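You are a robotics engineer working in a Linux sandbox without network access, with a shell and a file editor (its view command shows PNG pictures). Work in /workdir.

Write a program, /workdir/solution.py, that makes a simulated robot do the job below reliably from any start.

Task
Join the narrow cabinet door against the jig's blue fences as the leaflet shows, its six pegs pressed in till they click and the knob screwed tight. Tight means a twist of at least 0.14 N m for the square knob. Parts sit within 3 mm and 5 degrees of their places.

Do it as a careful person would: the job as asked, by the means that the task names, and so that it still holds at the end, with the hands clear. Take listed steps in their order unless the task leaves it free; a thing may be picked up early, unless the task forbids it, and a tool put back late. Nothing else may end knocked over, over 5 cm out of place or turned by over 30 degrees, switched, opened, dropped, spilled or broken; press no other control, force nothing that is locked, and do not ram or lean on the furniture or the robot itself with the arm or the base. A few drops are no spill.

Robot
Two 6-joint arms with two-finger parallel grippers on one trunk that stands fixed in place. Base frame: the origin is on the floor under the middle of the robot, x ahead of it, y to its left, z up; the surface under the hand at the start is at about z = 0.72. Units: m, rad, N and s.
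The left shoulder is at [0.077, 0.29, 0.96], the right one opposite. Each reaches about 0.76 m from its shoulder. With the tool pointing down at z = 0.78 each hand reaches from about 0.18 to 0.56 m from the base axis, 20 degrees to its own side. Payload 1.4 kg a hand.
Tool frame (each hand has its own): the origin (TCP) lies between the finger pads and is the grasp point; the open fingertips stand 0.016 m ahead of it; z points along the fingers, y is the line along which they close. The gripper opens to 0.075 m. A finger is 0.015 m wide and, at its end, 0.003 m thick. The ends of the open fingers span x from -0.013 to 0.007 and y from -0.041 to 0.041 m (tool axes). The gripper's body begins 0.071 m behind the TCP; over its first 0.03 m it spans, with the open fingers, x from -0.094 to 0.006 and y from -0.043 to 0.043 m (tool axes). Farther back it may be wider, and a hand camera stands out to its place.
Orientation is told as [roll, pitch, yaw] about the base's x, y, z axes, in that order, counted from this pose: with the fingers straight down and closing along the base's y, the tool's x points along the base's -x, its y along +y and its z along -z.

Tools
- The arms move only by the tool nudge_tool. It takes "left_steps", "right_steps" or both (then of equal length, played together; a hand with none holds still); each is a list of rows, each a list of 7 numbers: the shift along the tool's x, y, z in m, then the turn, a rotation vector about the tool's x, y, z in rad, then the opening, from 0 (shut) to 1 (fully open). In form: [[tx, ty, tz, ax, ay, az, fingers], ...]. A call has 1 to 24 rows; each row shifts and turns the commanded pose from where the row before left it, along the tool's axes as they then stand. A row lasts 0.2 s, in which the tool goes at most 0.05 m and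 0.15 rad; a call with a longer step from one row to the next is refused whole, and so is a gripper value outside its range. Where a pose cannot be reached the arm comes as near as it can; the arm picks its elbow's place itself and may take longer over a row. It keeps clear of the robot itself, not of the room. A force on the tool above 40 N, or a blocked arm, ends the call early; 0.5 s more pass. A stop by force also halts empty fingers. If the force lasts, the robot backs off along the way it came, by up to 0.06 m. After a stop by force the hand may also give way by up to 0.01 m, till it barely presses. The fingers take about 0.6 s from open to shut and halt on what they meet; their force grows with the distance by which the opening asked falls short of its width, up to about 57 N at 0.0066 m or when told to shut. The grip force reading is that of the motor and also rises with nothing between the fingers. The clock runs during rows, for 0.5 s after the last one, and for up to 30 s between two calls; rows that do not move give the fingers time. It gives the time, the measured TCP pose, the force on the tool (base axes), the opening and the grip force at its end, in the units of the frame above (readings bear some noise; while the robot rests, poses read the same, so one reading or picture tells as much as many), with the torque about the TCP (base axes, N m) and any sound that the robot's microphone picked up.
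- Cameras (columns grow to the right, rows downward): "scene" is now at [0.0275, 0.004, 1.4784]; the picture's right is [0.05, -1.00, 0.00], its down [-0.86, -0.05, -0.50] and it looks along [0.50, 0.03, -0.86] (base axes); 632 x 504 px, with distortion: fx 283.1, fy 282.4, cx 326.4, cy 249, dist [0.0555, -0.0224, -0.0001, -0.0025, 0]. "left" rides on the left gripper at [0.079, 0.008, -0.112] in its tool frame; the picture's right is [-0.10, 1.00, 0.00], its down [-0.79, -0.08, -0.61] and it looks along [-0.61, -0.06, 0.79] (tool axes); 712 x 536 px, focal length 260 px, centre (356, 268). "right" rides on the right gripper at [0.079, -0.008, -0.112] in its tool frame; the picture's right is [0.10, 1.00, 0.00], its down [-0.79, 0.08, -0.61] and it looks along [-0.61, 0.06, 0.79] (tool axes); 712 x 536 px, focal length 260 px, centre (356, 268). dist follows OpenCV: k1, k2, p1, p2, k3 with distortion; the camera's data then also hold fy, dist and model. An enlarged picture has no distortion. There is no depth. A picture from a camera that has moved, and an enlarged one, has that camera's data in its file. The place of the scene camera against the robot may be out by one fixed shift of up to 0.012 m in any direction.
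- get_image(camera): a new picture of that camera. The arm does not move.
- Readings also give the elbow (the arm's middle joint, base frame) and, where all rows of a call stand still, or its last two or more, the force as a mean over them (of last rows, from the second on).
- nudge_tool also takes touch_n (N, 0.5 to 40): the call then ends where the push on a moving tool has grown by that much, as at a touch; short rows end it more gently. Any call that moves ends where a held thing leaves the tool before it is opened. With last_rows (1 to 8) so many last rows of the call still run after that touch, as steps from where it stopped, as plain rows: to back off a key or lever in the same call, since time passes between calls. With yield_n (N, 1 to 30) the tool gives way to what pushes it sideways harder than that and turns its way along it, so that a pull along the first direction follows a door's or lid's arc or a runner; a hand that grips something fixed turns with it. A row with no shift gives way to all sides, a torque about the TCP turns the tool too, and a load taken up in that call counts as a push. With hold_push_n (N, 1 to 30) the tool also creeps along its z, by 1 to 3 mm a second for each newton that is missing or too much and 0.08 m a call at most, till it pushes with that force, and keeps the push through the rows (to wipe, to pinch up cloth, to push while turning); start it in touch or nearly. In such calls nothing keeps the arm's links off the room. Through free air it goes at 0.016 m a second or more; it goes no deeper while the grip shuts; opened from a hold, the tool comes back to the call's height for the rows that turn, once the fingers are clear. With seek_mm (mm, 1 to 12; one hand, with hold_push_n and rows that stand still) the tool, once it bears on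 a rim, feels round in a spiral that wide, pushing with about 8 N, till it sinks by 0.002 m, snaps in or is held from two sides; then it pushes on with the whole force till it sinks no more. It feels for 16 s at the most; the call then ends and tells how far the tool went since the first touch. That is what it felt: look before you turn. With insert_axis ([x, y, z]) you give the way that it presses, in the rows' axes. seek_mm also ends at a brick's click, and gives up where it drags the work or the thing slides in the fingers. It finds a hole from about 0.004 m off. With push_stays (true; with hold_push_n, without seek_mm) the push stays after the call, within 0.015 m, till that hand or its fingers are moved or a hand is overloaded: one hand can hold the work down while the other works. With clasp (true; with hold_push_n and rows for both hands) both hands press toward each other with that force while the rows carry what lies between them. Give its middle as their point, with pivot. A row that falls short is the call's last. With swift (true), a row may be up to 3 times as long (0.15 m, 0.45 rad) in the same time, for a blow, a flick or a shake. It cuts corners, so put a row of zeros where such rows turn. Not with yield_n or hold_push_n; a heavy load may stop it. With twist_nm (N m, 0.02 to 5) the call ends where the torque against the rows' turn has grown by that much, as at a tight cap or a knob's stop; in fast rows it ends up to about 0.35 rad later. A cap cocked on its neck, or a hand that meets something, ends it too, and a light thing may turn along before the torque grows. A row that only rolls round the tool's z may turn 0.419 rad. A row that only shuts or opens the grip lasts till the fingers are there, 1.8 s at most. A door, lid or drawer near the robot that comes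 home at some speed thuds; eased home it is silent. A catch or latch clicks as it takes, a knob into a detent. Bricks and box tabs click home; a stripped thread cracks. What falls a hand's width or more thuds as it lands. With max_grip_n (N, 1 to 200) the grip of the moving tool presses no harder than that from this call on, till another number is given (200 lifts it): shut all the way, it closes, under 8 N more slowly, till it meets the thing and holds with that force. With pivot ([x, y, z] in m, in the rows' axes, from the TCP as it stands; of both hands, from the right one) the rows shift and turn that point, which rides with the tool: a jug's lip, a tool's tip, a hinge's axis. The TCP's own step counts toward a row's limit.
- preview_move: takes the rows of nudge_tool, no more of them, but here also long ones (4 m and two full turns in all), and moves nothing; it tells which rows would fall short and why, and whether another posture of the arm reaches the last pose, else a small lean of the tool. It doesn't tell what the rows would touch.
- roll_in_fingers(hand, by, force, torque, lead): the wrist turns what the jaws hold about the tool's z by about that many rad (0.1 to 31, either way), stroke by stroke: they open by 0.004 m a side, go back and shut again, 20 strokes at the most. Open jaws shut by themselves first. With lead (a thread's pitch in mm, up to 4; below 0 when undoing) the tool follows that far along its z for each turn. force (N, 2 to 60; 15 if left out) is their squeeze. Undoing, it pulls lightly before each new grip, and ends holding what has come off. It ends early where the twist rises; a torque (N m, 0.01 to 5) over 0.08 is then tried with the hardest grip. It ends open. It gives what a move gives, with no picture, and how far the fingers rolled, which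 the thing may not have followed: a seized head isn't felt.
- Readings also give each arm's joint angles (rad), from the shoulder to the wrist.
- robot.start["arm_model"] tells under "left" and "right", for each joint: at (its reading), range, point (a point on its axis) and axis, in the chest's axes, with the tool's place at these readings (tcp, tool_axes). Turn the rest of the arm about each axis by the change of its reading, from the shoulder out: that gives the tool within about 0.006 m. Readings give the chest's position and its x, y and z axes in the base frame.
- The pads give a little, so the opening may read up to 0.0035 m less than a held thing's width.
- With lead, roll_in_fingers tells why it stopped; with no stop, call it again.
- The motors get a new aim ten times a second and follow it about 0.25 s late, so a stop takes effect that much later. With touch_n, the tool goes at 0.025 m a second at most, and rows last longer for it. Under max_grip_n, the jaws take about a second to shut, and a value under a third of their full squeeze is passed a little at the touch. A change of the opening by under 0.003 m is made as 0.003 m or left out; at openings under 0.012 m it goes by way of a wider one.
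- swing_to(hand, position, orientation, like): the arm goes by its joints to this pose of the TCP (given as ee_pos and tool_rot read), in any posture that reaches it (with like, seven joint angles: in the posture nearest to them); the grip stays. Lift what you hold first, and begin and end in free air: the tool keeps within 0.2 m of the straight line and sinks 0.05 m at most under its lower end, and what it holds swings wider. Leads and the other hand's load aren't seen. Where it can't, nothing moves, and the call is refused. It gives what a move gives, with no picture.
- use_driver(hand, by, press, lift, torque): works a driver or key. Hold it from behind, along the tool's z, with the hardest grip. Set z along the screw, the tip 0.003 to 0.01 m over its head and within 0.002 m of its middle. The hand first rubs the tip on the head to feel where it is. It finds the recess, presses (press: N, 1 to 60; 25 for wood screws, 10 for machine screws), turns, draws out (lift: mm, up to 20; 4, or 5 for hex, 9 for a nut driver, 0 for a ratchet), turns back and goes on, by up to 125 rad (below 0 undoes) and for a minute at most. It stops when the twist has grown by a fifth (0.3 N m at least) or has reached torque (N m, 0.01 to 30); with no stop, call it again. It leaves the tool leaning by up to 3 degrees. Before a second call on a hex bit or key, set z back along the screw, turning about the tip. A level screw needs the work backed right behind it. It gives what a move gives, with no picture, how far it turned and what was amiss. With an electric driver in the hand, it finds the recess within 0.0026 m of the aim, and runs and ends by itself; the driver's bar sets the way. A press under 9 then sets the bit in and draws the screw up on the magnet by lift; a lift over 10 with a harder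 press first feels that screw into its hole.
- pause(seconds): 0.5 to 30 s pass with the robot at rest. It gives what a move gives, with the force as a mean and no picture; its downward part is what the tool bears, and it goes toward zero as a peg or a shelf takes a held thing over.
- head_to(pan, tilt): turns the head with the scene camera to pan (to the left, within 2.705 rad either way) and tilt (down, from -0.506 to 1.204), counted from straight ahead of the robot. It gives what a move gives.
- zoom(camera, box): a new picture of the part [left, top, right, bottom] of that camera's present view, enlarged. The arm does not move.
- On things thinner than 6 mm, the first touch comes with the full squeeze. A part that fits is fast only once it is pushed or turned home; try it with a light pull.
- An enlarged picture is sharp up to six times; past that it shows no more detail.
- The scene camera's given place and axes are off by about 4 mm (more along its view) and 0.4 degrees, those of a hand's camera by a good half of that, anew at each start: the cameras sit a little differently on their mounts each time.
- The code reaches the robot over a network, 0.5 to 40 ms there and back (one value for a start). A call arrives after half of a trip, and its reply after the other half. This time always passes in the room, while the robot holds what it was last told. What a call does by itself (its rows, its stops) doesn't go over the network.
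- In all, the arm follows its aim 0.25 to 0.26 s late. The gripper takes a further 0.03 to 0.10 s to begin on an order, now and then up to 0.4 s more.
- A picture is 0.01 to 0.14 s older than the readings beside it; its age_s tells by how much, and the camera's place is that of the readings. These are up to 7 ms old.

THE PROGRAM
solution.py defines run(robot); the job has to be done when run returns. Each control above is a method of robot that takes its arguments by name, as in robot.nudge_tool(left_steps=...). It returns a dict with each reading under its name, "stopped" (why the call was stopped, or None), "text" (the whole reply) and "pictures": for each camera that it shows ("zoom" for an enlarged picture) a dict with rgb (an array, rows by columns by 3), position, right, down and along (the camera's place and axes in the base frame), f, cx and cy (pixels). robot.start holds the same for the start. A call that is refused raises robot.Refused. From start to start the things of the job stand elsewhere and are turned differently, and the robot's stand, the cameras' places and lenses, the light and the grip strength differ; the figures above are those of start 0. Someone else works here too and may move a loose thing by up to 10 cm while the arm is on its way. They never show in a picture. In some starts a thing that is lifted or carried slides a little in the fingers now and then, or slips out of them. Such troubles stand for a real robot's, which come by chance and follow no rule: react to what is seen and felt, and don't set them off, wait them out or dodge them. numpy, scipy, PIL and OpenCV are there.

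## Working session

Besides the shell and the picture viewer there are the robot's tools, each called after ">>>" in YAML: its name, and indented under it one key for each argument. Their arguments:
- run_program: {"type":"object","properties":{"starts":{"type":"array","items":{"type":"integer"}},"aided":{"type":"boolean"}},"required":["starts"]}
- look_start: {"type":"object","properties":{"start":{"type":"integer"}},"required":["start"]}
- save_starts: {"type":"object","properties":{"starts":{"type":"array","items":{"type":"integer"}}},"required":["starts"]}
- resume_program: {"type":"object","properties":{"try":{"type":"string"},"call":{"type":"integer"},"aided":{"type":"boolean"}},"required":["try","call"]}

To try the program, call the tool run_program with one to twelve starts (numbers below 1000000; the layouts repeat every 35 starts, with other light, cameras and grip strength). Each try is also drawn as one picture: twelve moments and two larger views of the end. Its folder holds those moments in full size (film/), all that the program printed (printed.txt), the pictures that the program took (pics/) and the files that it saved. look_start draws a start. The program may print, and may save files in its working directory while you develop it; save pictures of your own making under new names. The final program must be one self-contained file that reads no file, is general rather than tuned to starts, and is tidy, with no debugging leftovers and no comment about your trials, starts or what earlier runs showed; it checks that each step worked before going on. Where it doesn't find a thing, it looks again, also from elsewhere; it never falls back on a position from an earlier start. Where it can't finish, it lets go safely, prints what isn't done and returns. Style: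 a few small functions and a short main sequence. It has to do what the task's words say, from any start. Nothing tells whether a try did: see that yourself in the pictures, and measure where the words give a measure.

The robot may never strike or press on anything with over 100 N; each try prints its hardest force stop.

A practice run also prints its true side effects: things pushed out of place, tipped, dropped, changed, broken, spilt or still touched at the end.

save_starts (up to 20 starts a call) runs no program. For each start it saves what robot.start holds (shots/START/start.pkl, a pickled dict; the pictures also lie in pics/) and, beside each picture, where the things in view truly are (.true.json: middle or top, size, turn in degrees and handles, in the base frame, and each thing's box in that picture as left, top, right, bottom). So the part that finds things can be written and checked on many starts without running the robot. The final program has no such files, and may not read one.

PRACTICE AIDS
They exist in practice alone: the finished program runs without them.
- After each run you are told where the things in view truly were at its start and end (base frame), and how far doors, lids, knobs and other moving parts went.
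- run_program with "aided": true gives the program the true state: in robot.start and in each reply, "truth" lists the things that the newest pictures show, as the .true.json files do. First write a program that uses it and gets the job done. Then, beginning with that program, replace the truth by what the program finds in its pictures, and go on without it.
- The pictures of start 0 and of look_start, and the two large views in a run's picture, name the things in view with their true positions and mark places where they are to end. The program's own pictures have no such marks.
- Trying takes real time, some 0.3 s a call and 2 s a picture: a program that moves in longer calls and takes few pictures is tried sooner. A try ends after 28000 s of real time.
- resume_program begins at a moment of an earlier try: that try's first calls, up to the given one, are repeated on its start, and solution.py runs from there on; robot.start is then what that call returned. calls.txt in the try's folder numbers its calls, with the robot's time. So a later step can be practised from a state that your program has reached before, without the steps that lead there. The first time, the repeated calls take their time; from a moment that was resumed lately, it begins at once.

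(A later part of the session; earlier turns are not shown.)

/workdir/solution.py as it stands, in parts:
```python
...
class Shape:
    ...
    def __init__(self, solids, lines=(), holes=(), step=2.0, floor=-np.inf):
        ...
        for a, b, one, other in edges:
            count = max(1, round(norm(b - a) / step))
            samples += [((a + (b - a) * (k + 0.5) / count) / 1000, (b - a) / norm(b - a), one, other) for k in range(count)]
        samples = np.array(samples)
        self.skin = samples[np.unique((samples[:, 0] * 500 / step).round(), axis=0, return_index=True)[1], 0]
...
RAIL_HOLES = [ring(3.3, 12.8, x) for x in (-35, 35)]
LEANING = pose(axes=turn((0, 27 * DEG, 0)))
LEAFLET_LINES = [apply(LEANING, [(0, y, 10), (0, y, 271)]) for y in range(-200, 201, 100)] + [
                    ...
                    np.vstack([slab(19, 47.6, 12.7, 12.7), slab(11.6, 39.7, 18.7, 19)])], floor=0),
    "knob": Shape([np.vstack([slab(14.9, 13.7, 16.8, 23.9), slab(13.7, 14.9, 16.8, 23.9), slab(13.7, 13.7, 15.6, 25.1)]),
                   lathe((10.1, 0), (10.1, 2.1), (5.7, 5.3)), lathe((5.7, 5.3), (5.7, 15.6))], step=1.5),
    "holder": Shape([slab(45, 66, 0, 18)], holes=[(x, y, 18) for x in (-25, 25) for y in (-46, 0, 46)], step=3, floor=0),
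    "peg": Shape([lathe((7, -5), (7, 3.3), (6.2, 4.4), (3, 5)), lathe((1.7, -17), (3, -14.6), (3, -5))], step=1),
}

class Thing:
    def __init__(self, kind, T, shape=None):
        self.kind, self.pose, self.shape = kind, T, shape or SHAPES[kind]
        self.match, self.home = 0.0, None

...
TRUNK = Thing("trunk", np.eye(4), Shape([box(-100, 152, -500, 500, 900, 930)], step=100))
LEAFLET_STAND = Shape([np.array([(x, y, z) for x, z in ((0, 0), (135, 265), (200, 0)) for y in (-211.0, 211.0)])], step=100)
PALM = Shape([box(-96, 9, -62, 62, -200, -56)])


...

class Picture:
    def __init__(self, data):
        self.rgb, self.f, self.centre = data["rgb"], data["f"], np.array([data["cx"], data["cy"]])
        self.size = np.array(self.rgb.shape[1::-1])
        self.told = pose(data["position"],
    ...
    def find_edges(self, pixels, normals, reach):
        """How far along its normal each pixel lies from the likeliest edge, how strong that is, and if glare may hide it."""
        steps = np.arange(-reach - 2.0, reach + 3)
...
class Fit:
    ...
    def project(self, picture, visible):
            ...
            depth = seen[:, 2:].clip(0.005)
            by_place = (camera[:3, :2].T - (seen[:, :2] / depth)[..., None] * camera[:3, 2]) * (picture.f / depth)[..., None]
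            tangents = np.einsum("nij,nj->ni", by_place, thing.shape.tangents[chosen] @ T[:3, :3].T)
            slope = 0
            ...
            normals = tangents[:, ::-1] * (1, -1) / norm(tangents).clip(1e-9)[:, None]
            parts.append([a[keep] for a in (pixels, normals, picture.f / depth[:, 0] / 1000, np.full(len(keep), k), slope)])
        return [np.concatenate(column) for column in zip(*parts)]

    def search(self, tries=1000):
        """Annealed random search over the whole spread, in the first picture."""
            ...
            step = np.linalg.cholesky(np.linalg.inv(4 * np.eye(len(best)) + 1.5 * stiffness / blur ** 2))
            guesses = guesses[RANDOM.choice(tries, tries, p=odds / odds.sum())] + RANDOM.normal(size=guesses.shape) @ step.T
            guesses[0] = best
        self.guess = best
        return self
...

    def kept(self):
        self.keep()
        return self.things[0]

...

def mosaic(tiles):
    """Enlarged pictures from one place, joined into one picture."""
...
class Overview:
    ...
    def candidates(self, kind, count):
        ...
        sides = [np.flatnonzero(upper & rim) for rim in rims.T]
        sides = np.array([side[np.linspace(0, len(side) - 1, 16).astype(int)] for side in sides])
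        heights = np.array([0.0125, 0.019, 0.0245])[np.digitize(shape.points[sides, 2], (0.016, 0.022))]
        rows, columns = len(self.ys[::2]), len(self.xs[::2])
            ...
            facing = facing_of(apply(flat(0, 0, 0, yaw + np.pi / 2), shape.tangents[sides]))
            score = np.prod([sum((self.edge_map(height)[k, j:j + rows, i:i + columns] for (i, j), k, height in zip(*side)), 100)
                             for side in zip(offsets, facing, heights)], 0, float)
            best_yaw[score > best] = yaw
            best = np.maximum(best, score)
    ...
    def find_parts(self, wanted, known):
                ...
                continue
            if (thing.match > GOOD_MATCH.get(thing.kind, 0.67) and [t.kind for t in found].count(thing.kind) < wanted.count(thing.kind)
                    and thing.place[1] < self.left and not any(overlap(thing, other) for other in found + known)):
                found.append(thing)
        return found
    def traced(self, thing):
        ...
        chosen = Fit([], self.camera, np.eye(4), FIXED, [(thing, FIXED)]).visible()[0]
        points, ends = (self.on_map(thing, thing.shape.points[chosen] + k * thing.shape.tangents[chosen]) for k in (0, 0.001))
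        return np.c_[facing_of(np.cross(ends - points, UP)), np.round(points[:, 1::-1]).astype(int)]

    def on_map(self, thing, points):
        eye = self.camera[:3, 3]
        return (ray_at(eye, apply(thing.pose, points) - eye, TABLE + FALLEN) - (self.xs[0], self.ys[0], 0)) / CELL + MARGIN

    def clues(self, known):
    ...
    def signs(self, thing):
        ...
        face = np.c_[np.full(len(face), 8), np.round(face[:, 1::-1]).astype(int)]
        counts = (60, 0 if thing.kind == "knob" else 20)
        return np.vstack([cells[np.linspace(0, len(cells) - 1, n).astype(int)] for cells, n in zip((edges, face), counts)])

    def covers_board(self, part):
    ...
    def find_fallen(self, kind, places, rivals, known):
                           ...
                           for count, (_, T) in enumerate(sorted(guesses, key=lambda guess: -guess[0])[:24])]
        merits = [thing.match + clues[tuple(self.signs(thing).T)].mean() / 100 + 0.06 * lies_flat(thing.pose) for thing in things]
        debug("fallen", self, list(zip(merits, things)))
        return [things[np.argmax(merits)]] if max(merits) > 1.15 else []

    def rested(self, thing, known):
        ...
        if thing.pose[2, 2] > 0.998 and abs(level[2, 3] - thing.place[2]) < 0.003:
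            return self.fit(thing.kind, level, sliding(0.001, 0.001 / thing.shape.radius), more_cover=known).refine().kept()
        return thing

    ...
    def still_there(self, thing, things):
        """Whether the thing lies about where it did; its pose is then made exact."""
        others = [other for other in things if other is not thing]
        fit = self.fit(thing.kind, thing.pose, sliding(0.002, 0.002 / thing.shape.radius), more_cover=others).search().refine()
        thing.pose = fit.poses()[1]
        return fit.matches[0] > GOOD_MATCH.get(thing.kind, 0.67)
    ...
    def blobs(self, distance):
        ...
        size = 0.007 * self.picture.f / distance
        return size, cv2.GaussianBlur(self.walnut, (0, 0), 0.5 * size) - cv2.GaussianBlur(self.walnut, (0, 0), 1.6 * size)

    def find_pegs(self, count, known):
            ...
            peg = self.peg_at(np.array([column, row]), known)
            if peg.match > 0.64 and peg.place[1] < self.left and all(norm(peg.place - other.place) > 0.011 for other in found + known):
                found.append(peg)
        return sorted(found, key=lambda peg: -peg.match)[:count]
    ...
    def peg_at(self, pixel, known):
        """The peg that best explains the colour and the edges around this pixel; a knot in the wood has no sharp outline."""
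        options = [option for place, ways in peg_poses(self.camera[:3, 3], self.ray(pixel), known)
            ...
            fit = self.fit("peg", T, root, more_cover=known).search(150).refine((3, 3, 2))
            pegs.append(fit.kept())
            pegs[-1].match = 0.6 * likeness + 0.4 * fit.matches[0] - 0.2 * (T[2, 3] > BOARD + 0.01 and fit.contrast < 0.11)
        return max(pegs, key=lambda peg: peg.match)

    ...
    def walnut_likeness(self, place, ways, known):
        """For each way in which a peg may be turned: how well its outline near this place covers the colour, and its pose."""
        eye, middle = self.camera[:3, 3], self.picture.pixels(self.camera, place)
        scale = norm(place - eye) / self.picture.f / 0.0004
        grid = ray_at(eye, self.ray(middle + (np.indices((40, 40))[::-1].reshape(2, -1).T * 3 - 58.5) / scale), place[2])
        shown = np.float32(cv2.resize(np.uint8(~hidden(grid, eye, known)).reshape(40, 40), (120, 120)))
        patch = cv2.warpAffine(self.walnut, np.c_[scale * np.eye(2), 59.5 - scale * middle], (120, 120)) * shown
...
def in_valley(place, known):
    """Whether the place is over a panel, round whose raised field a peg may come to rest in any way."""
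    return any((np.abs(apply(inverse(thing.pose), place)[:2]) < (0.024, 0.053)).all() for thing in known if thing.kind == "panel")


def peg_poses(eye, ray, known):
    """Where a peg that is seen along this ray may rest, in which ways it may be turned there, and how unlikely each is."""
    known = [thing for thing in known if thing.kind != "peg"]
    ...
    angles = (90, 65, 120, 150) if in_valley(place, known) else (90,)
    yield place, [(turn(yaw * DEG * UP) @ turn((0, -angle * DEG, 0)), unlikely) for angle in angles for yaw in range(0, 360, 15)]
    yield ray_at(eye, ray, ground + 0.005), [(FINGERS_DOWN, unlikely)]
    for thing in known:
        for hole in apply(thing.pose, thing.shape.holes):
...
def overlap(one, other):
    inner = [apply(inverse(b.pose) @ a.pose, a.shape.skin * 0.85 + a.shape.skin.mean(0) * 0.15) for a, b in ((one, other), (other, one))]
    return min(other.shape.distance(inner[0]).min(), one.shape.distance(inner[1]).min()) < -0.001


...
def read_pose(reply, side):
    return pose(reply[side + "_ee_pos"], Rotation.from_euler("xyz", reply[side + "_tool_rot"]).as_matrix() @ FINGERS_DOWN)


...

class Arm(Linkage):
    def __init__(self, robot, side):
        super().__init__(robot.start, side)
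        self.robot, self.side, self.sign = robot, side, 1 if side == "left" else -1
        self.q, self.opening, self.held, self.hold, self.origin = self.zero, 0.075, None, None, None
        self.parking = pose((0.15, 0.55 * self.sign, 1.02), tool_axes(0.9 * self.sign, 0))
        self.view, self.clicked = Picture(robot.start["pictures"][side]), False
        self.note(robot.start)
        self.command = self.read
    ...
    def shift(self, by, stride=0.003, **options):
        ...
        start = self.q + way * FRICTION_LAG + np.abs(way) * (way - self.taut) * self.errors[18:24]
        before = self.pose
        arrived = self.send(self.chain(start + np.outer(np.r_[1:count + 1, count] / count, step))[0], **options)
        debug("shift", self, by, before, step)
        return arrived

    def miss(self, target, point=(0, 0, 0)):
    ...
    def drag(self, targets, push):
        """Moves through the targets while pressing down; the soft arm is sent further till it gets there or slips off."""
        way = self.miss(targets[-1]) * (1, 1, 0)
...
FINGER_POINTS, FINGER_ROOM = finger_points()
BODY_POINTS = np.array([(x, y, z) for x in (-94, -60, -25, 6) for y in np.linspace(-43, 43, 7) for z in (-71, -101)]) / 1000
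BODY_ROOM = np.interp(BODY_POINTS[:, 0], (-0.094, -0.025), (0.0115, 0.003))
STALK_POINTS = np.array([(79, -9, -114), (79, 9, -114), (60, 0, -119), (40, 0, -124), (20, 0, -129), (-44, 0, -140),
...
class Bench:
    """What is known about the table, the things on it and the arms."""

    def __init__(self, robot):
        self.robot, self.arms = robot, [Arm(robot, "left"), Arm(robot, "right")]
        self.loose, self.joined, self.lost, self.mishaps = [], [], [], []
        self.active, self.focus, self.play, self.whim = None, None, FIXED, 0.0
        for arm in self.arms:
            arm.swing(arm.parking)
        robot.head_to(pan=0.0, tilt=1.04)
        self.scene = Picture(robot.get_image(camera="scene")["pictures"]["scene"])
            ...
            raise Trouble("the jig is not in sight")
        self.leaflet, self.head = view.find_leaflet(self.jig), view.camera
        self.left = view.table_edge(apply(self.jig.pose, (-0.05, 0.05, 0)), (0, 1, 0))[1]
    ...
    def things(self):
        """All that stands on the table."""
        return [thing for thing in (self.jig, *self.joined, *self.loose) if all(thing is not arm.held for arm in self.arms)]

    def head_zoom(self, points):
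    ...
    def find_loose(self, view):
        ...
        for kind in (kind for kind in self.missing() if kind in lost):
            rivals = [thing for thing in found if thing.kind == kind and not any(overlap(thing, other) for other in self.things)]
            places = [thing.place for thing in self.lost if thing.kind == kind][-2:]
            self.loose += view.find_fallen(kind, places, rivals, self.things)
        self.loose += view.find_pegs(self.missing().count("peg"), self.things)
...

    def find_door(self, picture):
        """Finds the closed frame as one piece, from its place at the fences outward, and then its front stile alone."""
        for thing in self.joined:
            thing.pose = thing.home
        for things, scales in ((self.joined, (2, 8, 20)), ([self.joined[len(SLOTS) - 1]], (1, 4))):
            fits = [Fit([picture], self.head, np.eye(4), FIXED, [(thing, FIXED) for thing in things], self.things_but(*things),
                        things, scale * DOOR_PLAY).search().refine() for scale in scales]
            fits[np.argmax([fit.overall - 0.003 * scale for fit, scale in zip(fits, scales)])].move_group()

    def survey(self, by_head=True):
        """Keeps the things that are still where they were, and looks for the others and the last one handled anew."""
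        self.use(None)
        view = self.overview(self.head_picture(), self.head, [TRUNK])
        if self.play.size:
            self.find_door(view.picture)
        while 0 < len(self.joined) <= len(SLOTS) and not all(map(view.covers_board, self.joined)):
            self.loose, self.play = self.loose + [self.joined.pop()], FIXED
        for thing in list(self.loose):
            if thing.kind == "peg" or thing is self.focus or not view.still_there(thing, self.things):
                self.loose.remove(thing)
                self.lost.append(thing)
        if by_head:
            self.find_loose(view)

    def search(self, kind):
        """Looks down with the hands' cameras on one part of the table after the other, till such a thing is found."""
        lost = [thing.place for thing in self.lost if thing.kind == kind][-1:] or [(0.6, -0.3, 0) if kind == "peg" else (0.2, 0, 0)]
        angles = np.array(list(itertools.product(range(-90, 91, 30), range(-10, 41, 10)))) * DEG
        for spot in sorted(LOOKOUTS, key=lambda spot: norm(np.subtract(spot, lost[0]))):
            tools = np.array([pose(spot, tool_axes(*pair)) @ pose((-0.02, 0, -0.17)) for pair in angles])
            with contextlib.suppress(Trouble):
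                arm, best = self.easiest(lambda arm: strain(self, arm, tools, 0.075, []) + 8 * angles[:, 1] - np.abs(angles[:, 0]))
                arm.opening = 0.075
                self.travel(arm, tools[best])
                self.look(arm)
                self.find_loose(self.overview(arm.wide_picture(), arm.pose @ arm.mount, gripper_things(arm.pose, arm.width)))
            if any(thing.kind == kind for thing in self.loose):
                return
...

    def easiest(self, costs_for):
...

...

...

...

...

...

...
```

```bash
cd /workdir && cp -r src src_ctx13a && cat > /tmp/e3.py <<'EOF'
exec(open('ed.py').read())
# ---- shapes
sub('10','''            count = max(1, round(norm(b - a) / step))
            samples += [((a + (b - a) * (k + 0.5) / count) / 1000, (b - a) / norm(b - a), one, other) for k in range(count)]
''','''            count, tangent = max(1, round(norm(b - a) / step)), (b - a) / norm(b - a)
            samples += [((a + (b - a) * (k + 0.5) / count) / 1000, tangent, one, other) for k in range(count)]
''')
sub('10','''    "knob": Shape([np.vstack([slab(14.9, 13.7, 16.8, 23.9), slab(13.7, 14.9, 16.8, 23.9), slab(13.7, 13.7, 15.6, 25.1)]),
                   lathe((10.1, 0), (10.1, 2.1), (5.7, 5.3)), lathe((5.7, 5.3), (5.7, 15.6))], step=1.5),
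    "holder": Shape([slab(45, 66, 0, 18)], holes=[(x, y, 18) for x in (-25, 25) for y in (-46, 0, 46)], step=3, floor=0),
''','''    "knob": Shape([KNOB_HEAD, lathe((10.1, 0), (10.1, 2.1), (5.7, 5.3)), lathe((5.7, 5.3), (5.7, 15.6))], step=1.5),
    "holder": Shape([slab(45, 66, 0, 18)], holes=HOLDER_HOLES, step=3, floor=0),
''')
sub('10','''LEANING = pose(''','''KNOB_HEAD = np.vstack([slab(14.9, 13.7, 16.8, 23.9), slab(13.7, 14.9, 16.8, 23.9), slab(13.7, 13.7, 15.6, 25.1)])
HOLDER_HOLES = [(x, y, 18) for x in (-25, 25) for y in (-46, 0, 46)]
LEANING = pose(''')
sub('10','''LEAFLET_STAND = Shape([np.array([(x, y, z) for x, z in ((0, 0), (135, 265), (200, 0)) for y in (-211.0, 211.0)])], step=100)
''','''LEAFLET_STAND = Shape([np.array([(x, y, z) for x, z in ((0, 0), (135, 265), (200, 0)) for y in (-211.0, 211.0)])],
                      step=100)
''')
sub('10','''class Thing:
''','''class Thing:
    """Something with a shape and a pose; `match` tells how well a picture showed it, `home` where it was joined."""

''')
# ---- fit
sub('20','''"""How far along its normal each pixel lies from the likeliest edge, how strong that is, and if glare may hide it."""''',
 '''"""For each pixel: how far along its normal the likeliest edge is, how strong, and if glare may hide it."""''')
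sub('20','''            by_place = (camera[:3, :2].T - (seen[:, :2] / depth)[..., None] * camera[:3, 2]) * (picture.f / depth)[..., None]
''','''            scale = picture.f / depth
            by_place = (camera[:3, :2].T - (seen[:, :2] / depth)[..., None] * camera[:3, 2]) * scale[..., None]
''')
sub('20','''(pixels, normals, picture.f / depth[:, 0] / 1000, np.full''','''(pixels, normals, scale[:, 0] / 1000, np.full''')
sub('20','''            guesses = guesses[RANDOM.choice(tries, tries, p=odds / odds.sum())] + RANDOM.normal(size=guesses.shape) @ step.T
''','''            guesses = guesses[RANDOM.choice(tries, tries, p=odds / odds.sum())]
            guesses += RANDOM.normal(size=guesses.shape) @ step.T
''')
sub('20','''    def kept(self):
''','''    def kept(self):
        """The first thing, in its fitted pose."""
''')
sub('20','''class Picture:
''','''class Picture:
    """A picture with its lens, and the pose that the robot tells for its camera."""

''')
# ---- find
sub('30','''            score = np.prod([sum((self.edge_map(height)[k, j:j + rows, i:i + columns] for (i, j), k, height in zip(*side)), 100)
                             for side in zip(offsets, facing, heights)], 0, float)
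''','''            score = np.prod([sum((self.edge_map(z)[k, j:j + rows, i:i + columns] for (i, j), k, z in zip(*side)), 100)
                             for side in zip(offsets, facing, heights)], 0, float)
''')
sub('30','''            if (thing.match > GOOD_MATCH.get(thing.kind, 0.67) and [t.kind for t in found].count(thing.kind) < wanted.count(thing.kind)
                    and thing.place[1] < self.left and not any(overlap(thing, other) for other in found + known)):
''','''            lacking = [other.kind for other in found].count(thing.kind) < wanted.count(thing.kind)
            if (lacking and thing.match > GOOD_MATCH.get(thing.kind, 0.67) and thing.place[1] < self.left
                    and not any(overlap(thing, other) for other in found + known)):
''')
sub('30','''        points, ends = (self.on_map(thing, thing.shape.points[chosen] + k * thing.shape.tangents[chosen]) for k in (0, 0.001))
''','''        points, tangents = thing.shape.points[chosen], thing.shape.tangents[chosen]
        points, ends = self.on_map(thing, points), self.on_map(thing, points + 0.001 * tangents)
''')
sub('30','''        eye = self.camera[:3, 3]
        return (ray_at(eye, apply(thing.pose, points) - eye, TABLE + FALLEN) - (self.xs[0], self.ys[0], 0)) / CELL + MARGIN
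''','''        eye, corner = self.camera[:3, 3], (self.xs[0], self.ys[0], 0)
        return (ray_at(eye, apply(thing.pose, points) - eye, TABLE + FALLEN) - corner) / CELL + MARGIN
''')
sub('30','''        counts = (60, 0 if thing.kind == "knob" else 20)
        return np.vstack([cells[np.linspace(0, len(cells) - 1, n).astype(int)] for cells, n in zip((edges, face), counts)])
''','''        return np.vstack([evenly(edges, 60), evenly(face, 0 if thing.kind == "knob" else 20)])
''')
sub('30','''        sides = np.array([side[np.linspace(0, len(side) - 1, 16).astype(int)] for side in sides])
''','''        sides = np.array([evenly(side, 16) for side in sides])
''')
sub('30','''def mosaic(tiles):''','''def evenly(rows, count):
    return rows[np.linspace(0, len(rows) - 1, count).astype(int)]


def mosaic(tiles):''')
sub('30','''        merits = [thing.match + clues[tuple(self.signs(thing).T)].mean() / 100 + 0.06 * lies_flat(thing.pose) for thing in things]
''','''        merits = [thing.match + clues[tuple(self.signs(thing).T)].mean() / 100 + 0.06 * lies_flat(thing.pose)
                  for thing in things]
''')
sub('30','''            return self.fit(thing.kind, level, sliding(0.001, 0.001 / thing.shape.radius), more_cover=known).refine().kept()
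''','''            root = sliding(0.001, 0.001 / thing.shape.radius)
            return self.fit(thing.kind, level, root, more_cover=known).refine().kept()
''')
sub('30','''        others = [other for other in things if other is not thing]
        fit = self.fit(thing.kind, thing.pose, sliding(0.002, 0.002 / thing.shape.radius), more_cover=others).search().refine()
''','''        others, root = [other for other in things if other is not thing], sliding(0.002, 0.002 / thing.shape.radius)
        fit = self.fit(thing.kind, thing.pose, root, more_cover=others).search().refine()
''')
sub('30','''        return size, cv2.GaussianBlur(self.walnut, (0, 0), 0.5 * size) - cv2.GaussianBlur(self.walnut, (0, 0), 1.6 * size)
''','''        spot, around = (cv2.GaussianBlur(self.walnut, (0, 0), share * size) for share in (0.5, 1.6))
        return size, spot - around
''')
sub('30','''            if peg.match > 0.64 and peg.place[1] < self.left and all(norm(peg.place - other.place) > 0.011 for other in found + known):
''','''            apart = all(norm(peg.place - other.place) > 0.011 for other in found + known)
            if peg.match > 0.64 and peg.place[1] < self.left and apart:
''')
sub('30','''"""The peg that best explains the colour and the edges around this pixel; a knot in the wood has no sharp outline."""''',
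'''"""The peg that best explains the colour and the edges here; a knot in the wood has no sharp outline."""''')
sub('30','''            pegs.append(fit.kept())
            pegs[-1].match = 0.6 * likeness + 0.4 * fit.matches[0] - 0.2 * (T[2, 3] > BOARD + 0.01 and fit.contrast < 0.11)
''','''            peg, knot = fit.kept(), T[2, 3] > BOARD + 0.01 and fit.contrast < 0.11
            peg.match = 0.6 * likeness + 0.4 * fit.matches[0] - 0.2 * knot
            pegs.append(peg)
''')
sub('30','''"""For each way in which a peg may be turned: how well its outline near this place covers the colour, and its pose."""''',
'''"""For each way a peg may be turned: how well its outline near this place covers the colour, and its pose."""''')
sub('30','''        grid = ray_at(eye, self.ray(middle + (np.indices((40, 40))[::-1].reshape(2, -1).T * 3 - 58.5) / scale), place[2])
''','''        cells = np.indices((40, 40))[::-1].reshape(2, -1).T * 3 - 58.5
        grid = ray_at(eye, self.ray(middle + cells / scale), place[2])
''')
sub('30','''    return any((np.abs(apply(inverse(thing.pose), place)[:2]) < (0.024, 0.053)).all() for thing in known if thing.kind == "panel")
''','''    panels = [thing for thing in known if thing.kind == "panel"]
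    return any((np.abs(apply(inverse(panel.pose), place)[:2]) < (0.024, 0.053)).all() for panel in panels)
''')
sub('30','''"""Where a peg that is seen along this ray may rest, in which ways it may be turned there, and how unlikely each is."""''',
'''"""Where a peg seen along this ray may rest, in which ways it may be turned there, and how unlikely each is."""''')
sub('30','''    yield place, [(turn(yaw * DEG * UP) @ turn((0, -angle * DEG, 0)), unlikely) for angle in angles for yaw in range(0, 360, 15)]
''','''    yield place, [(turn(yaw * DEG * UP) @ turn((0, -angle * DEG, 0)), unlikely)
                  for angle in angles for yaw in range(0, 360, 15)]
''')
sub('30','''    inner = [apply(inverse(b.pose) @ a.pose, a.shape.skin * 0.85 + a.shape.skin.mean(0) * 0.15) for a, b in ((one, other), (other, one))]
    return min(other.shape.distance(inner[0]).min(), one.shape.distance(inner[1]).min()) < -0.001
''','''    for a, b in ((one, other), (other, one)):
        inner = apply(inverse(b.pose) @ a.pose, a.shape.skin * 0.85 + a.shape.skin.mean(0) * 0.15)
        if b.shape.distance(inner).min() < -0.001:
            return True
    return False
''')
# ---- arm
sub('40','''    return pose(reply[side + "_ee_pos"], Rotation.from_euler("xyz", reply[side + "_tool_rot"]).as_matrix() @ FINGERS_DOWN)
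''','''    axes = Rotation.from_euler("xyz", reply[side + "_tool_rot"]).as_matrix() @ FINGERS_DOWN
    return pose(reply[side + "_ee_pos"], axes)
''')
sub('40','''"""Moves through the targets while pressing down; the soft arm is sent further till it gets there or slips off."""''',
'''"""Presses down along the targets; the soft arm is sent further till it gets there or slips off."""''')
sub('40','''        before = self.pose
        arrived = self.send(self.chain(start + np.outer(np.r_[1:count + 1, count] / count, step))[0], **options)
        debug("shift", self, by, before, step)
        return arrived
''','''        return self.send(self.chain(start + np.outer(np.r_[1:count + 1, count] / count, step))[0], **options)
''')
sub('40','''class Arm(Linkage):
''','''class Arm(Linkage):
    """An arm's moves and pictures. `held` is the thing in its fingers, `hold` the tool's pose in that thing's frame."""

''')
sub('40','''        self.view, self.clicked = Picture(robot.start["pictures"][side]), False
''','''        self.view, self.clicked, self.stopped = Picture(robot.start["pictures"][side]), False, ""
''')
# ---- bench
sub('50','''BODY_POINTS = np.array([(x, y, z) for x in (-94, -60, -25, 6) for y in np.linspace(-43, 43, 7) for z in (-71, -101)]) / 1000
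''','''BODY_POINTS = np.array(list(itertools.product((-94, -60, -25, 6), np.linspace(-43, 43, 7), (-71, -101)))) / 1000
''')
sub('50','''        return [thing for thing in (self.jig, *self.joined, *self.loose) if all(thing is not arm.held for arm in self.arms)]
''','''        held = [arm.held for arm in self.arms]
        return [thing for thing in (self.jig, *self.joined, *self.loose) if thing not in held]
''')
sub('50','''            rivals = [thing for thing in found if thing.kind == kind and not any(overlap(thing, other) for other in self.things)]
''','''            rivals = [thing for thing in found
                      if thing.kind == kind and not any(overlap(thing, other) for other in self.things)]
''')
between('50','    def find_door(','    def survey(','''    def find_door(self, picture):
        """Finds the closed frame as one piece, from its place at the fences outward, and then its front stile alone.

        Loose things that stand on the door have moved with it.
        """
        rail = next(thing for thing in self.joined if thing.kind == "knob rail")
        before, riders = rail.pose, [thing for thing in self.loose if self.stands_on_door(thing)]
        for thing in self.joined:
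            thing.pose = thing.home
        for things, scales in ((self.joined, (2, 8, 20)), ([self.joined[len(SLOTS) - 1]], (1, 4))):
            loose, cover = [(thing, FIXED) for thing in things], self.things_but(*things)
            fits = [Fit([picture], self.head, np.eye(4), FIXED, loose, cover, things, scale * DOOR_PLAY)
                    .search().refine() for scale in scales]
            fits[np.argmax([fit.overall - 0.003 * scale for fit, scale in zip(fits, scales)])].move_group()
        change = flat(*rail.place, wrap(heading(rail.pose) - heading(before), np.pi)) @ pose(-before[:3, 3])
        for thing in riders:
            thing.pose = change @ thing.pose

    def stands_on_door(self, thing):
        gap = clearance(thing.pose[None], thing.shape.skin, 0.0, self.joined)[0]
        return thing.place[2] > DOOR_TOP - 0.008 and gap < 0.006

''')
between('50','    def search(','    def easiest(','''    def search(self, kind):
        """Looks down with the hands' cameras on one part of the table after the other, till such a thing is found."""
        far_right, near_middle = (0.6, -0.3, 0), (0.2, 0, 0)
        places = [far_right if kind == "peg" else near_middle] + [thing.place for thing in self.lost if thing.kind == kind]
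        for spot in sorted(LOOKOUTS, key=lambda spot: norm(np.subtract(spot, places[-1]))):
            with contextlib.suppress(Trouble):
                self.look_down_on(spot)
            if any(thing.kind == kind for thing in self.loose):
                return
        raise Trouble(f"no {kind} is in sight")

    def look_down_on(self, spot):
        angles = np.array(list(itertools.product(range(-90, 91, 30), range(-10, 41, 10)))) * DEG
        tools = np.array([pose(spot, tool_axes(*pair)) @ pose((-0.02, 0, -0.17)) for pair in angles])
        costs = 8 * angles[:, 1] - np.abs(angles[:, 0])
        arm, best = self.easiest(lambda arm: strain(self, arm, tools, 0.075, []) + costs)
        arm.opening = 0.075
        self.travel(arm, tools[best])
        self.look(arm)
        self.find_loose(self.overview(arm.wide_picture(), arm.pose @ arm.mount, gripper_things(arm.pose, arm.width)))

''')
sub('50','''        far_right, near_middle = (0.6, -0.3, 0), (0.2, 0, 0)
        places = [far_right if kind == "peg" else near_middle] + [thing.place for thing in self.lost if thing.kind == kind]
        for spot in sorted(LOOKOUTS, key=lambda spot: norm(np.subtract(spot, places[-1]))):
''','''        places = [thing.place for thing in self.lost if thing.kind == kind] or [self.blind_spot(kind)]
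        for spot in sorted(LOOKOUTS, key=lambda spot: norm(np.subtract(spot, places[-1]))):
''')
sub('50','''    def look_down_on(self, spot):
''','''    @staticmethod
    def blind_spot(kind):
        """Where the head camera misses a thing most easily: a peg far off, a part behind the robot's base plate."""
        return (0.6, -0.3, 0) if kind == "peg" else (0.2, 0, 0)

    def look_down_on(self, spot):
''')
sub('50','''            Fit([picture], self.head, np.eye(4), spread(0.0005, 0.0005, 0, 0, 0, 0), [(part, root)], self.things_but(part)).search().keep()
        loose = [(part, root), (self.jig, FIXED)] + [(thing, self.looseness(thing)) for thing in self.joined if thing is not part]
''','''            doubt = sliding(0.0005, 0)
            Fit([picture], self.head, np.eye(4), doubt, [(part, root)], self.things_but(part)).search().keep()
        loose = [(part, root), (self.jig, FIXED)]
        loose += [(thing, self.looseness(thing)) for thing in self.joined if thing is not part]
''')
sub('50','''        twists = [twist_to(T, tools) for other, T in self.mishaps if other is arm]
        return sum(8 * np.exp(-(norm(twist[..., :2]) / 0.05) ** 2 - (norm(twist[..., 3:]) / 0.3) ** 2) for twist in twists)
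''','''        scale = 1 / np.array([0.05, 0.05, np.inf, 0.3, 0.3, 0.3])
        return sum(8 * np.exp(-norm(twist_to(T, tools) * scale) ** 2) for other, T in self.mishaps if other is arm)
''')
sub('50','''        return [thing for thing in self.things if all(thing is not other for other in these)]
''','''        return [thing for thing in self.things if thing not in these]
''')
sub('50','''            gaps = np.minimum(gaps, clearance(tools, apply(inverse(arm.hold), arm.held.shape.skin), 0.0, self.obstacles()))
''','''            load = apply(inverse(arm.hold), arm.held.shape.skin)
            gaps = np.minimum(gaps, clearance(tools, load, 0.0, self.obstacles()))
''')
sub('50','''            seen = self.picture.within(self.picture.pixels(tool @ arm.mount, apply(thing.pose, thing.shape.points))).mean()
            size = thing.shape.radius * self.picture.f / norm(thing.place - tool[:3, 3])
            if thing is not focus and seen > 0.05 and size > 20:
''','''            pixels = self.picture.pixels(tool @ arm.mount, apply(thing.pose, thing.shape.points))
            size = thing.shape.radius * self.picture.f / norm(thing.place - tool[:3, 3])
            if thing is not focus and self.picture.within(pixels).mean() > 0.05 and size > 20:
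''')
sub('50','''            with contextlib.suppress(Trouble):
                self.travel(arm, targets[(strain(self, arm, targets, 0.075, []) + 0.04 * np.abs(tilts - tilt)).argmin()])
''','''            costs = strain(self, arm, targets, 0.075, []) + 0.04 * np.abs(tilts - tilt)
            with contextlib.suppress(Trouble):
                self.travel(arm, targets[costs.argmin()])
''')
between('50','''        robot.head_to(pan=0.0''','''        self.leaflet, self.head =''','''        for pan, tilt in ((0.0, 1.04), (0.1, 0.98), (-0.1, 1.1)):
            robot.head_to(pan=pan, tilt=tilt)
            self.scene = Picture(robot.get_image(camera="scene")["pictures"]["scene"])
            picture = self.head_picture()
            view = Overview(picture, picture.told, [TRUNK])
            self.jig = view.find_jig()
            if self.jig.match > 0.6:
                break
        else:
            raise Trouble("the jig is not in sight")
''')
sub('50','''    """What is known about the table, the things on it and the arms."""
''','''    """What is known about the table, the things on it and the arms.

    `focus` is the thing last handled, `play` how freely the closed frame may slide, and `whim` how much chance goes
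    into the choice of a way.
    """
''')
sub('50','''        self.active, self.focus, self.play, self.whim = None, None, FIXED, 0.0
''','''        self.active, self.focus, self.picture, self.play, self.whim = None, None, None, FIXED, 0.0
''')
# ---- carry
between('60','def peg_spots(','def grips_of(','''def peg_spots(peg):
    """Where the fingers may meet a peg: point, the line along which they close, its width, the pads' depth, a cost.

    Standing pegs are taken first, while holes within the same arm's reach are left.
    """
    upright = peg.pose[2, 2]
    if abs(upright) > 0.93:
        return [(peg.place + 0.001 * UP, level_line(k * 15 * DEG), 0.014, 0.004, -4 * upright) for k in range(24)]
    lines = [level_line(np.arctan2(peg.pose[0, 2], -peg.pose[1, 2]) + k * 15 * DEG) for k in range(24)]
    spots = [(apply(peg.pose, (0, 0, 0.0036)), lines[k], 0.014, 0.0056, 0) for k in (0, 12)]
    if abs(upright) < 0.25:
        skewed = [k for k in range(24) if 0 < abs(wrap(k, 12)) < 5]
        spots += [(apply(peg.pose, (0, 0, -0.006)), lines[k], 0.022, 0.0056, 12) for k in (6, 18)]
        spots += [(peg.place, lines[k], 0.018, 0.0056, 14 + wrap(k, 12) ** 2) for k in skewed]
    if lies_on_door(peg):
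        depths = (0.0045, 0.003, 0.0015, 0.0005)
        spots += [(peg.place, lines[k], 0.014, depth, 22 - 2500 * depth) for k in (0, 12) for depth in depths]
    return spots


def part_spots(part):
    """The same for the other things; one that does not lie flat may also be taken with less of the pads."""
    spots = {"stile": [((0, y, 0.01), 0, 0.042, 0.007, abs(y) * 40) for y in (0, -0.025, 0.025, -0.06, 0.06)],
             "panel": [((0, y, 0.01), 0, 0.058, 0.0075, abs(y) * 30) for y in (0, -0.02, 0.02)],
             "rail": [((0, 0, 0.01), 90, 0.04, 0.007, 0), ((0, 0, 0.0165), 0, 0.046, 0.003, 7)],
             "knob": [((0, 0, 0.021), yaw, 0.03, 0.007, 0) for yaw in (0, 90)]}[part.kind.split()[-1]]
    skews = (0,) if part.kind in ("stile", "panel") else (0, -15, 15, -30, 30)
    return [(apply(part.pose, point), part.pose[:3, :3] @ level_line((yaw + flip + skew) * DEG),
             width + abs(skew) / 2000, depth - less, cost + (skew != 0) * 15 + abs(skew) / 5 + 1000 * less)
            for point, yaw, width, depth, cost in spots for flip in (0, 180) for skew in skews
            for less in ((0,) if lies_flat(part.pose) or depth < 0.005 else (0, 0.004))]


''')
sub('60','''        wide = [clearance(shifted(tools[some], lift * UP), *hand_points(opening), bench.furniture) - 0.003 for lift in (0, 0.045)]
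''','''        wide = [clearance(shifted(tools[some], lift * UP), *hand_points(opening), bench.furniture) - 0.003
                for lift in (0, HOVER + 0.01)]
''')
sub('60','''            places = np.vstack([places, more[clearance(more, thing.shape.skin, 0.0, bench.things_but(thing, bench.jig)) > 0.012]])
''','''            gaps = clearance(more, thing.shape.skin, 0.0, bench.things_but(thing, bench.jig))
            places = np.vstack([places, more[gaps > 0.012]])
''')
sub('60','''        costs = strain(bench, arm, tools[:, 0], 0.0, [])
        costs[costs < np.inf] += strain(bench, arm, tools[costs < np.inf, 1:].reshape(-1, 4, 4), 0.0, [thing]).reshape(-1, 2).sum(1)
        return costs / 3 + np.abs(angles) @ (0, 2, 2, 8) + 2 * (arm is not bench.active) + bench.wariness(arm, tools[:, 0])
''','''        costs = strain(bench, arm, tools[:, 0], 0.0, [])
        some = costs < np.inf
        costs[some] += strain(bench, arm, tools[some, 1:].reshape(-1, 4, 4), 0.0, [thing]).reshape(-1, 2).sum(1)
        costs = costs / 3 + np.abs(angles) @ (0, 2, 2, 8) + 2 * (arm is not bench.active)
        return costs + bench.wariness(arm, tools[:, 0])
''')
between('60','def ways_out(','def draw_out(','''def ways_out(bench, thing):
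    """Shifts that would bring the thing to where a grip reaches it; the best first."""
    radii, toll = ((0.012, 0.03, 0.05, 0.07, 0.09), 150) if thing.kind == "peg" else ((0.03, 0.05, 0.07, 0.09), 20)
    ways = np.vstack([ring(radius, 0, corners=12)[1:] for radius in radii])
    starts = np.array([flat(*thing.place, np.arctan2(y, x)) @ on_side(0.002) if on_head(thing) else thing.pose
                       for x, y, _ in ways])
    others, room = bench.things_but(thing) + bench.furniture, (0.25 * norm(ways)).clip(max=0.01)
    free = np.all([clearance(shifted(starts, share * ways), thing.shape.skin, 0.0, others) > share * room
                   for share in (0.3, 0.6, 1)], 0)
    grips = [grip for grip in grips_of(Thing(thing.kind, starts[0])) if grip.cost < 17]
    costs = np.min([strains(bench, arm, thing, grips, shifted(starts, ways)) for arm in bench.arms], 0)
    costs = (costs + [[grip.cost / 2] for grip in grips]).min(0)
    costs = np.where(free, costs + toll * norm(ways) + bench.whim * RANDOM.random(len(ways)), np.inf)
    return [ways[k] for k in np.argsort(costs)[:4] if costs[k] < np.inf]


def touch_beside(thing, way, gap, depth):
    """Where a fingertip starts that pushes the thing this way at this depth below its top, and the fingertip's way."""
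    along = way / norm(way)
    line = top_of(thing) - depth * UP - np.outer(np.arange(0, 0.2, 0.001), along)
    edge = line[(thing.shape.distance(apply(inverse(thing.pose), line)) > 0).argmax()]
    return edge - gap * along, way + gap * along


def touch_above(thing, way, ahead):
    """The same for a fingertip that drags the thing by its top."""
    return top_of(thing) + 0.003 * UP + ahead * way / norm(way), way


def top_of(thing):
    stud = 0.012 * (thing.kind == "knob rail")
    return np.r_[thing.place[:2], apply(thing.pose, thing.shape.skin)[:, 2].max() - stud]


def touches(thing, ways):
    """How a fingertip may move the thing: where it starts, its way, and how hard it presses down; the surest first.

    It topples a peg that is on its head, rolls a lying one, and pushes a part from behind or drags it by its top.
    """
    if on_head(thing):
        return [(*touch_beside(thing, 0.016 * way / norm(way), 0.012, 0.005), 0) for way in ways]
    if thing.kind == "peg":
        return [(*touch_above(thing, 0.014 * way / norm(way), -0.003), 4) for way in ways]
    if thing.kind == "knob":
        return [(*touch_above(thing, way, -0.006), 9) for way in ways]
    return ([(*touch_beside(thing, way, gap, 0.01), 0) for gap in (0.005, 0.012) for way in ways]
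            + [(*touch_above(thing, way, ahead), 9) for ahead in (-0.012, 0.012) for way in ways])


''')
sub('60','''    for lift in np.arange(0, 0.1, 0.015):
        eye, middle = (tool @ arm.mount)[:3, 3] + lift * UP, thing.place + (0.001 if thing.kind == "peg" else 0.015) * UP
        if not hidden(middle[None], eye, bench.things_but(thing))[0]:
''','''    eye, middle = (tool @ arm.mount)[:3, 3], thing.place + (0.001 if thing.kind == "peg" else 0.015) * UP
    for lift in np.arange(0, 0.1, 0.015):
        if not hidden(middle[None], eye + lift * UP, bench.things_but(thing))[0]:
''')
sub('60','''        bench.look(arm, thing, sliding(0.001, 0.05 * (abs(thing.pose[2, 2]) < 0.93)), apply(thing.pose, thing.shape.points))
''','''        lying = abs(thing.pose[2, 2]) < 0.93
        bench.look(arm, thing, sliding(0.001, 0.05 * lying), apply(thing.pose, thing.shape.points))
''')
sub('60','''    fit = fits[np.argmax([fit.matches[0] for fit in fits] - 0.01 * scales - (0.12 if thing.kind == "peg" else 0.03) * (scales > 1))]
''','''    unlikely = 0.01 * scales + (0.12 if thing.kind == "peg" else 0.03) * (scales > 1)
    fit = fits[np.argmax([fit.matches[0] for fit in fits] - unlikely)]
''')
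sub('60','''def close_on(bench, arm, thing, grip):
''','''def close_on(bench, arm, thing, grip):
    """Lowers the open fingers round the thing and shuts them."""
''')
sub('60','''def find_again(bench, arm, thing, doubt=0.003):
''','''def find_again(bench, arm, thing, doubt=0.003):
    """Makes the thing's pose exact with the hand's camera."""
''')
# ---- frame
sub('70','''"""Lowers the fingers next to the part, so far to the left of its middle. Gives the arm, and its pose when it touches."""''',
'''"""Lowers the fingers next to the part, so far left of its middle. Gives the arm, and its pose at the touch."""''')
sub('70','''    tools = shifted(pose(part.place + across, bench.jig.pose[:3, :3]) @ holds, np.cross(askew * UP, across - face.reach * along))
''','''    tools = pose(part.place + across, bench.jig.pose[:3, :3]) @ holds
    tools = shifted(tools, np.cross(askew * UP, across - face.reach * along))
''')
sub('70','''    aside = 0.1 * np.sign(askew) if part.kind == "stile" and abs(askew) > 0.003 and -beyond < 0.003 + 0.165 * abs(askew) else 0.0
''','''    one_end = part.kind == "stile" and abs(askew) > 0.003 and -beyond < 0.003 + 0.165 * abs(askew)
    aside = 0.1 * np.sign(askew) if one_end else 0.0
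''')
sub('70','''        if part.kind == slot.kind and facing and lies_flat(part.pose) and abs(part.place[2] - BOARD) < 0.003 and abs(askew) < 0.1:
            if -slot.short[-1] - 0.01 < beyond < 0.003 and -0.015 < left < 0.004:
                return part
''','''        on_board = lies_flat(part.pose) and abs(part.place[2] - BOARD) < 0.003
        in_line = abs(askew) < 0.1 and -slot.short[-1] - 0.01 < beyond < 0.003 and -0.015 < left < 0.004
        if part.kind == slot.kind and facing and on_board and in_line:
            return part
''')
sub('70','''def join(bench, slot):
''','''def join(bench, slot):
    """Lays the part on the board a little short of its place, and slides it home."""
''')
sub('80','''    arm, best = bench.easiest(lambda arm: strains(bench, arm, peg, grips, seated[None])[:, 0] + [grip.cost for grip in grips])
''','''    costs = [grip.cost for grip in grips]
    arm, best = bench.easiest(lambda arm: strains(bench, arm, peg, grips, seated[None])[:, 0] + costs)
''')
sub('85','''    start, back = arm.pose, (home_of(bench, SLOTS[5])[:3, 3] - rail.place + (0.001 * firm, 0, 0)).clip(-0.005, 0.005) * (1, 1, 0)
''','''    start, back = arm.pose, (rail.home[:3, 3] - rail.place + (0.001 * firm, 0, 0)).clip(-0.005, 0.005) * (1, 1, 0)
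''')
sub('89','''            arm.follow(arm.solve(straight(arm.pose, shifted(arm.pose, (TABLE - arm.pose[2, 3]) * UP)), arm.q)[0], 0.1, touch_n=6)
''','''            down = straight(arm.pose, shifted(arm.pose, (TABLE - arm.pose[2, 3]) * UP))
            arm.follow(arm.solve(down, arm.q)[0], 0.1, touch_n=6)
''')
sub('89','''ValueError, IndexError) as trouble''','''ValueError, IndexError, cv2.error) as trouble''')
sub('90','''        print(f"Stopped, because {trouble}. Not done:", ", ".join(STEPS[len(bench.joined):]) or "the last check against the fences")
''','''        undone = ", ".join(STEPS[len(bench.joined):]) or "the last check against the fences"
        print(f"Stopped, because {trouble}. Not done: {undone}.")
''')
open('build.py','w').write('''import glob,sys,re
parts=sorted(glob.glob('src/[0-8]*.py'))+(sys.argv[1:] or ['src/90_main.py'])
text='\\n'.join(open(f).read() for f in parts)
if not sys.argv[1:]: text=re.sub(r'(?m)^ +debug\\(.*\\n','',text); assert 'debug' not in text
open('solution.py','w').write(text)
''')
EOF
python /tmp/e3.py; python build.py; awk 'length($0)>120' solution.py; wc solution.py
cat > lint.py <<'EOF'
import ast,sys,builtins,re
src=open('solution.py').read(); t=ast.parse(src)
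names=[n.id for n in ast.walk(t) if isinstance(n,ast.Name) and isinstance(n.ctx,ast.Load)]+[n.attr for n in ast.walk(t) if isinstance(n,ast.Attribute) and isinstance(n.ctx,ast.Load)]
for n in ast.walk(t):
    if isinstance(n,(ast.FunctionDef,ast.ClassDef)) and n.name not in names and not n.name.startswith('__'): print('unused def',n.name)
    if isinstance(n,ast.FunctionDef):
        st={m.id for m in ast.walk(n) if isinstance(m,ast.Name) and isinstance(m.ctx,ast.Store)}|{a.arg for a in n.args.args}
        ld={m.id for m in ast.walk(n) if isinstance(m,ast.Name) and isinstance(m.ctx,ast.Load)}
        if st-ld-{'_','self'}: print('unused in',n.name,st-ld-{'_','self'})
        if n.end_lineno-n.lineno>24: print('long',n.name,n.end_lineno-n.lineno)
for n in t.body:
    if isinstance(n,ast.Assign):
        for m in ast.walk(n):
            if isinstance(m,ast.Name) and isinstance(m.ctx,ast.Store) and m.id not in names: print('unused const',m.id)
for n in ast.walk(t):
    if isinstance(n,ast.Attribute) and isinstance(n.ctx,ast.Store) and n.attr not in names: print('unused attr',n.attr)
import symtable
top=symtable.symtable(src,'s','exec'); g={s.get_name() for s in top.get_symbols() if s.is_assigned() or s.is_imported() or s.is_namespace()}
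def walk(s):
    for x in s.get_symbols():
        if x.is_global() and x.get_name() not in g and not hasattr(builtins,x.get_name()): print('undefined',s.get_name(),x.get_name())
    for c in s.get_children(): walk(c)
walk(top)
EOF
python lint.py
```

```text
  2316  14642 119208 solution.py
long close_on 26
unused in slide_home {'askew'}
long set_peg 26
unused def run
long search 26
long refine 26
long look 30
```

```bash
cd /workdir && python - <<'EOF'
exec(open('ed.py').read())
sub('70','''        beyond, left, askew = offset(bench, part, slot)
        debug("offset", part.kind, beyond * 1000, left * 1000, askew / DEG)
''','''        beyond, left, _ = offset(bench, part, slot)
        debug("offset", part.kind, beyond * 1000, left * 1000, _ / DEG)
''')
EOF
./sim2.sh p "[3,6,10,11,13,15,18,26]"; cat t_door.py | head -30; cat mk_real.py | head -40
```

```text
3 ok 43s | R20 >20 | R50 >-40 R20 | R30 L-33 >57 L20 | R30 L50 >-40 L20 | R40 L50 >-40 L20 | DRAG0 R10 R-28 >62 L20
6 ok 41s | R50 >-40 R30 | R20 L-28 >62 R20 | R30 L-33 >57 L30 | R30 L50 >-40 L20 | R20 L-28 >62 L20 | DRAG0 L54 >-36 L20
10 ok 29s | R20 >20 | R-28 >62 R20 | L54 >-36 L20 | R30 L50 >-40 L20 | R50 L50 >-40 L20 | DRAG52 R54 L50 >-40 L20
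11 ok 46s | R20 >20 | R20 >20 | R0 R-33 >57 L20 | R-20 L54 >-36 L20 | R20 L50 >-40 L20 | PUSH0 R-10 L50 >-40 L20
13 ok 29s | R40 >40 | R45 >45 R20 | L50 >-40 L40 | R20 L-28 >62 L30 | R30 L-28 >62 L30 | PUSH30 R30 L50 >-40 L20
15 ok 29s | R40 >40 | R50 >-40 R20 | L54 >-36 L30 | R20 L-28 >62 L20 | R40 L-28 >62 L20 | DRAG30 R30 L50 >-40 L20
18 ok 28s | R-28 >62 R40 | R50 >-40 R20 | R-28 >62 L30 | R30 L-28 >62 L20 | R45 L-28 >62 L20 | DRAG60 DRAG60 DRAG52 DRAG52 R45 L-28 >62 L20
26 ok 37s | R30 >30 | R50 >-40 R20 | R20 L-33 >57 L40 | R20 L-28 >62 L30 | R40 L-28 >62 L30 | DRAG0 R30 L50 >-40 L20
from mk_real import *
ims=[]
for f in sys.argv[1:]:
    d,pic=load_found(f); b=Bench.__new__(Bench); b.arms=[]; b.head=d['camera']; b.jig=Thing('jig',d['jig'])
    b.joined=[Thing(*t) for t in d['joined']]; b.loose=[Thing(*t) for t in d['loose']]
    for t,h in zip(b.joined,[home_of(b,s) for s in SLOTS]+[b.jig.pose@flat(*h,DOOR_TOP-TABLE+.005) for h in HOLES]): t.home=h
    for rep in range(3):
        t0=time.time(); b.find_door(pic)
        print(f[5:],'%.1fs'%(time.time()-t0),[(np.array(offset(b,b.joined[k],SLOTS[k]))*(1000,1000,1/DEG)).round(1).tolist() for k in (0,6)])
    im=pic.rgb.copy(); F=Fit([pic],b.head,np.eye(4),FIXED,[(t,FIXED) for t in b.joined]); 
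    for w in F.project(pic,F.visible())[0]: cv2.circle(im,(int(w[0]*16),int(w[1]*16)),8,(255,0,0),-1,cv2.LINE_AA,4)
    ims.append(crop(im,pic,b.head,apply(b.jig.pose,(-.08,-.165,.02)),r=260,scale=1))
cv2.imwrite('tmp/a.png',np.hstack(ims)[...,::-1])
"""layouts from head mosaics"""
from dev import *
L={}; ims=[]
def load_found(f):
    d=pickle.load(open(f,'rb')); T=d['camera']
    return d,Picture(dict(rgb=cv2.imdecode(d['png'],1),f=d['f'],cx=d['centre'][0],cy=d['centre'][1],position=T[:3,3],right=T[:3,0],down=T[:3,1],along=T[:3,2]))
if __name__=='__main__':
  for st in range(35):
    b=Bench.__new__(Bench); b.arms=[]; b.joined=[]; b.lost=[]; b.loose=[]
    if st<12:
        o=pickle.load(open(f'runs/004_start{st}/out.pkl','rb'))
        pic=mosaic([r['pictures']['zoom'] for r in o[1:]]); ov=Overview(pic,pic.told,[TRUNK]); b.jig=ov.find_jig(); b.leaflet=ov.find_leaflet(b.jig); cam=ov.camera
    else:
        d,pic=load_found(glob.glob(f'runs/04[23]_start{st}/found001.pkl')[0]); cam=d['camera']
        b.jig,b.leaflet=Thing('jig',d['jig']),Thing('leaflet',d['leaflet'])
    ov=Overview(pic,cam,[TRUNK]); left=b.left=ov.table_edge(apply(b.jig.pose,(-.05,.05,0)),(0,1,0))[1]
    b.find_loose(b.overview(pic,cam,[TRUNK]))
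    print(b.missing() or '',end='')
    if st==11: b.loose.append(Thing('stile',flat(.19,.03,TABLE,np.pi)))
    L[st]=dict(jig=b.jig.pose,leaflet=b.leaflet.pose,loose=[(t.kind,t.pose) for t in b.loose],left=left,png=cv2.imencode('.jpg',pic.rgb,[1,95])[1],f=pic.f,centre=pic.centre,camera=cam)
    print(st,b.missing() or '','%.3f'%(left-b.jig.place[1]),end=' ; ')
  pickle.dump(L,open('layouts.pkl','wb'))
```

```bash
cd /workdir && W=260 ./sim2.sh f "[0,11,28,33]"
```

```text
0 ok 15s | L30 l22 r28 | L10 l22 l22 | L30 l22 l22 | L30 l22 l22 | R30 l22 r28 | L30 r22 r22 | L20 r22 l22
11 ok 38s | L20 l22 r22 | L-33 l22 l10 | R30 l22 l22 | L-28 R20 l22 l10 | R10 r22 r22 | L30 r22 r10 | DRAG38 R20 r10 l-12
28 ok 17s | L30 r22 r22 | L0 l22 l22 | R30 l22 r22 | L45 r22 r22 | R10 r22 r22 | L50 r22 r22 | R20 r22 r22
33 ok 14s | L30 l28 r22 | L10 l22 l22 | L30 l22 l28 | L20 r22 l22 | R20 r22 r22 | L45 r22 r22 | L20 r22 l22
```

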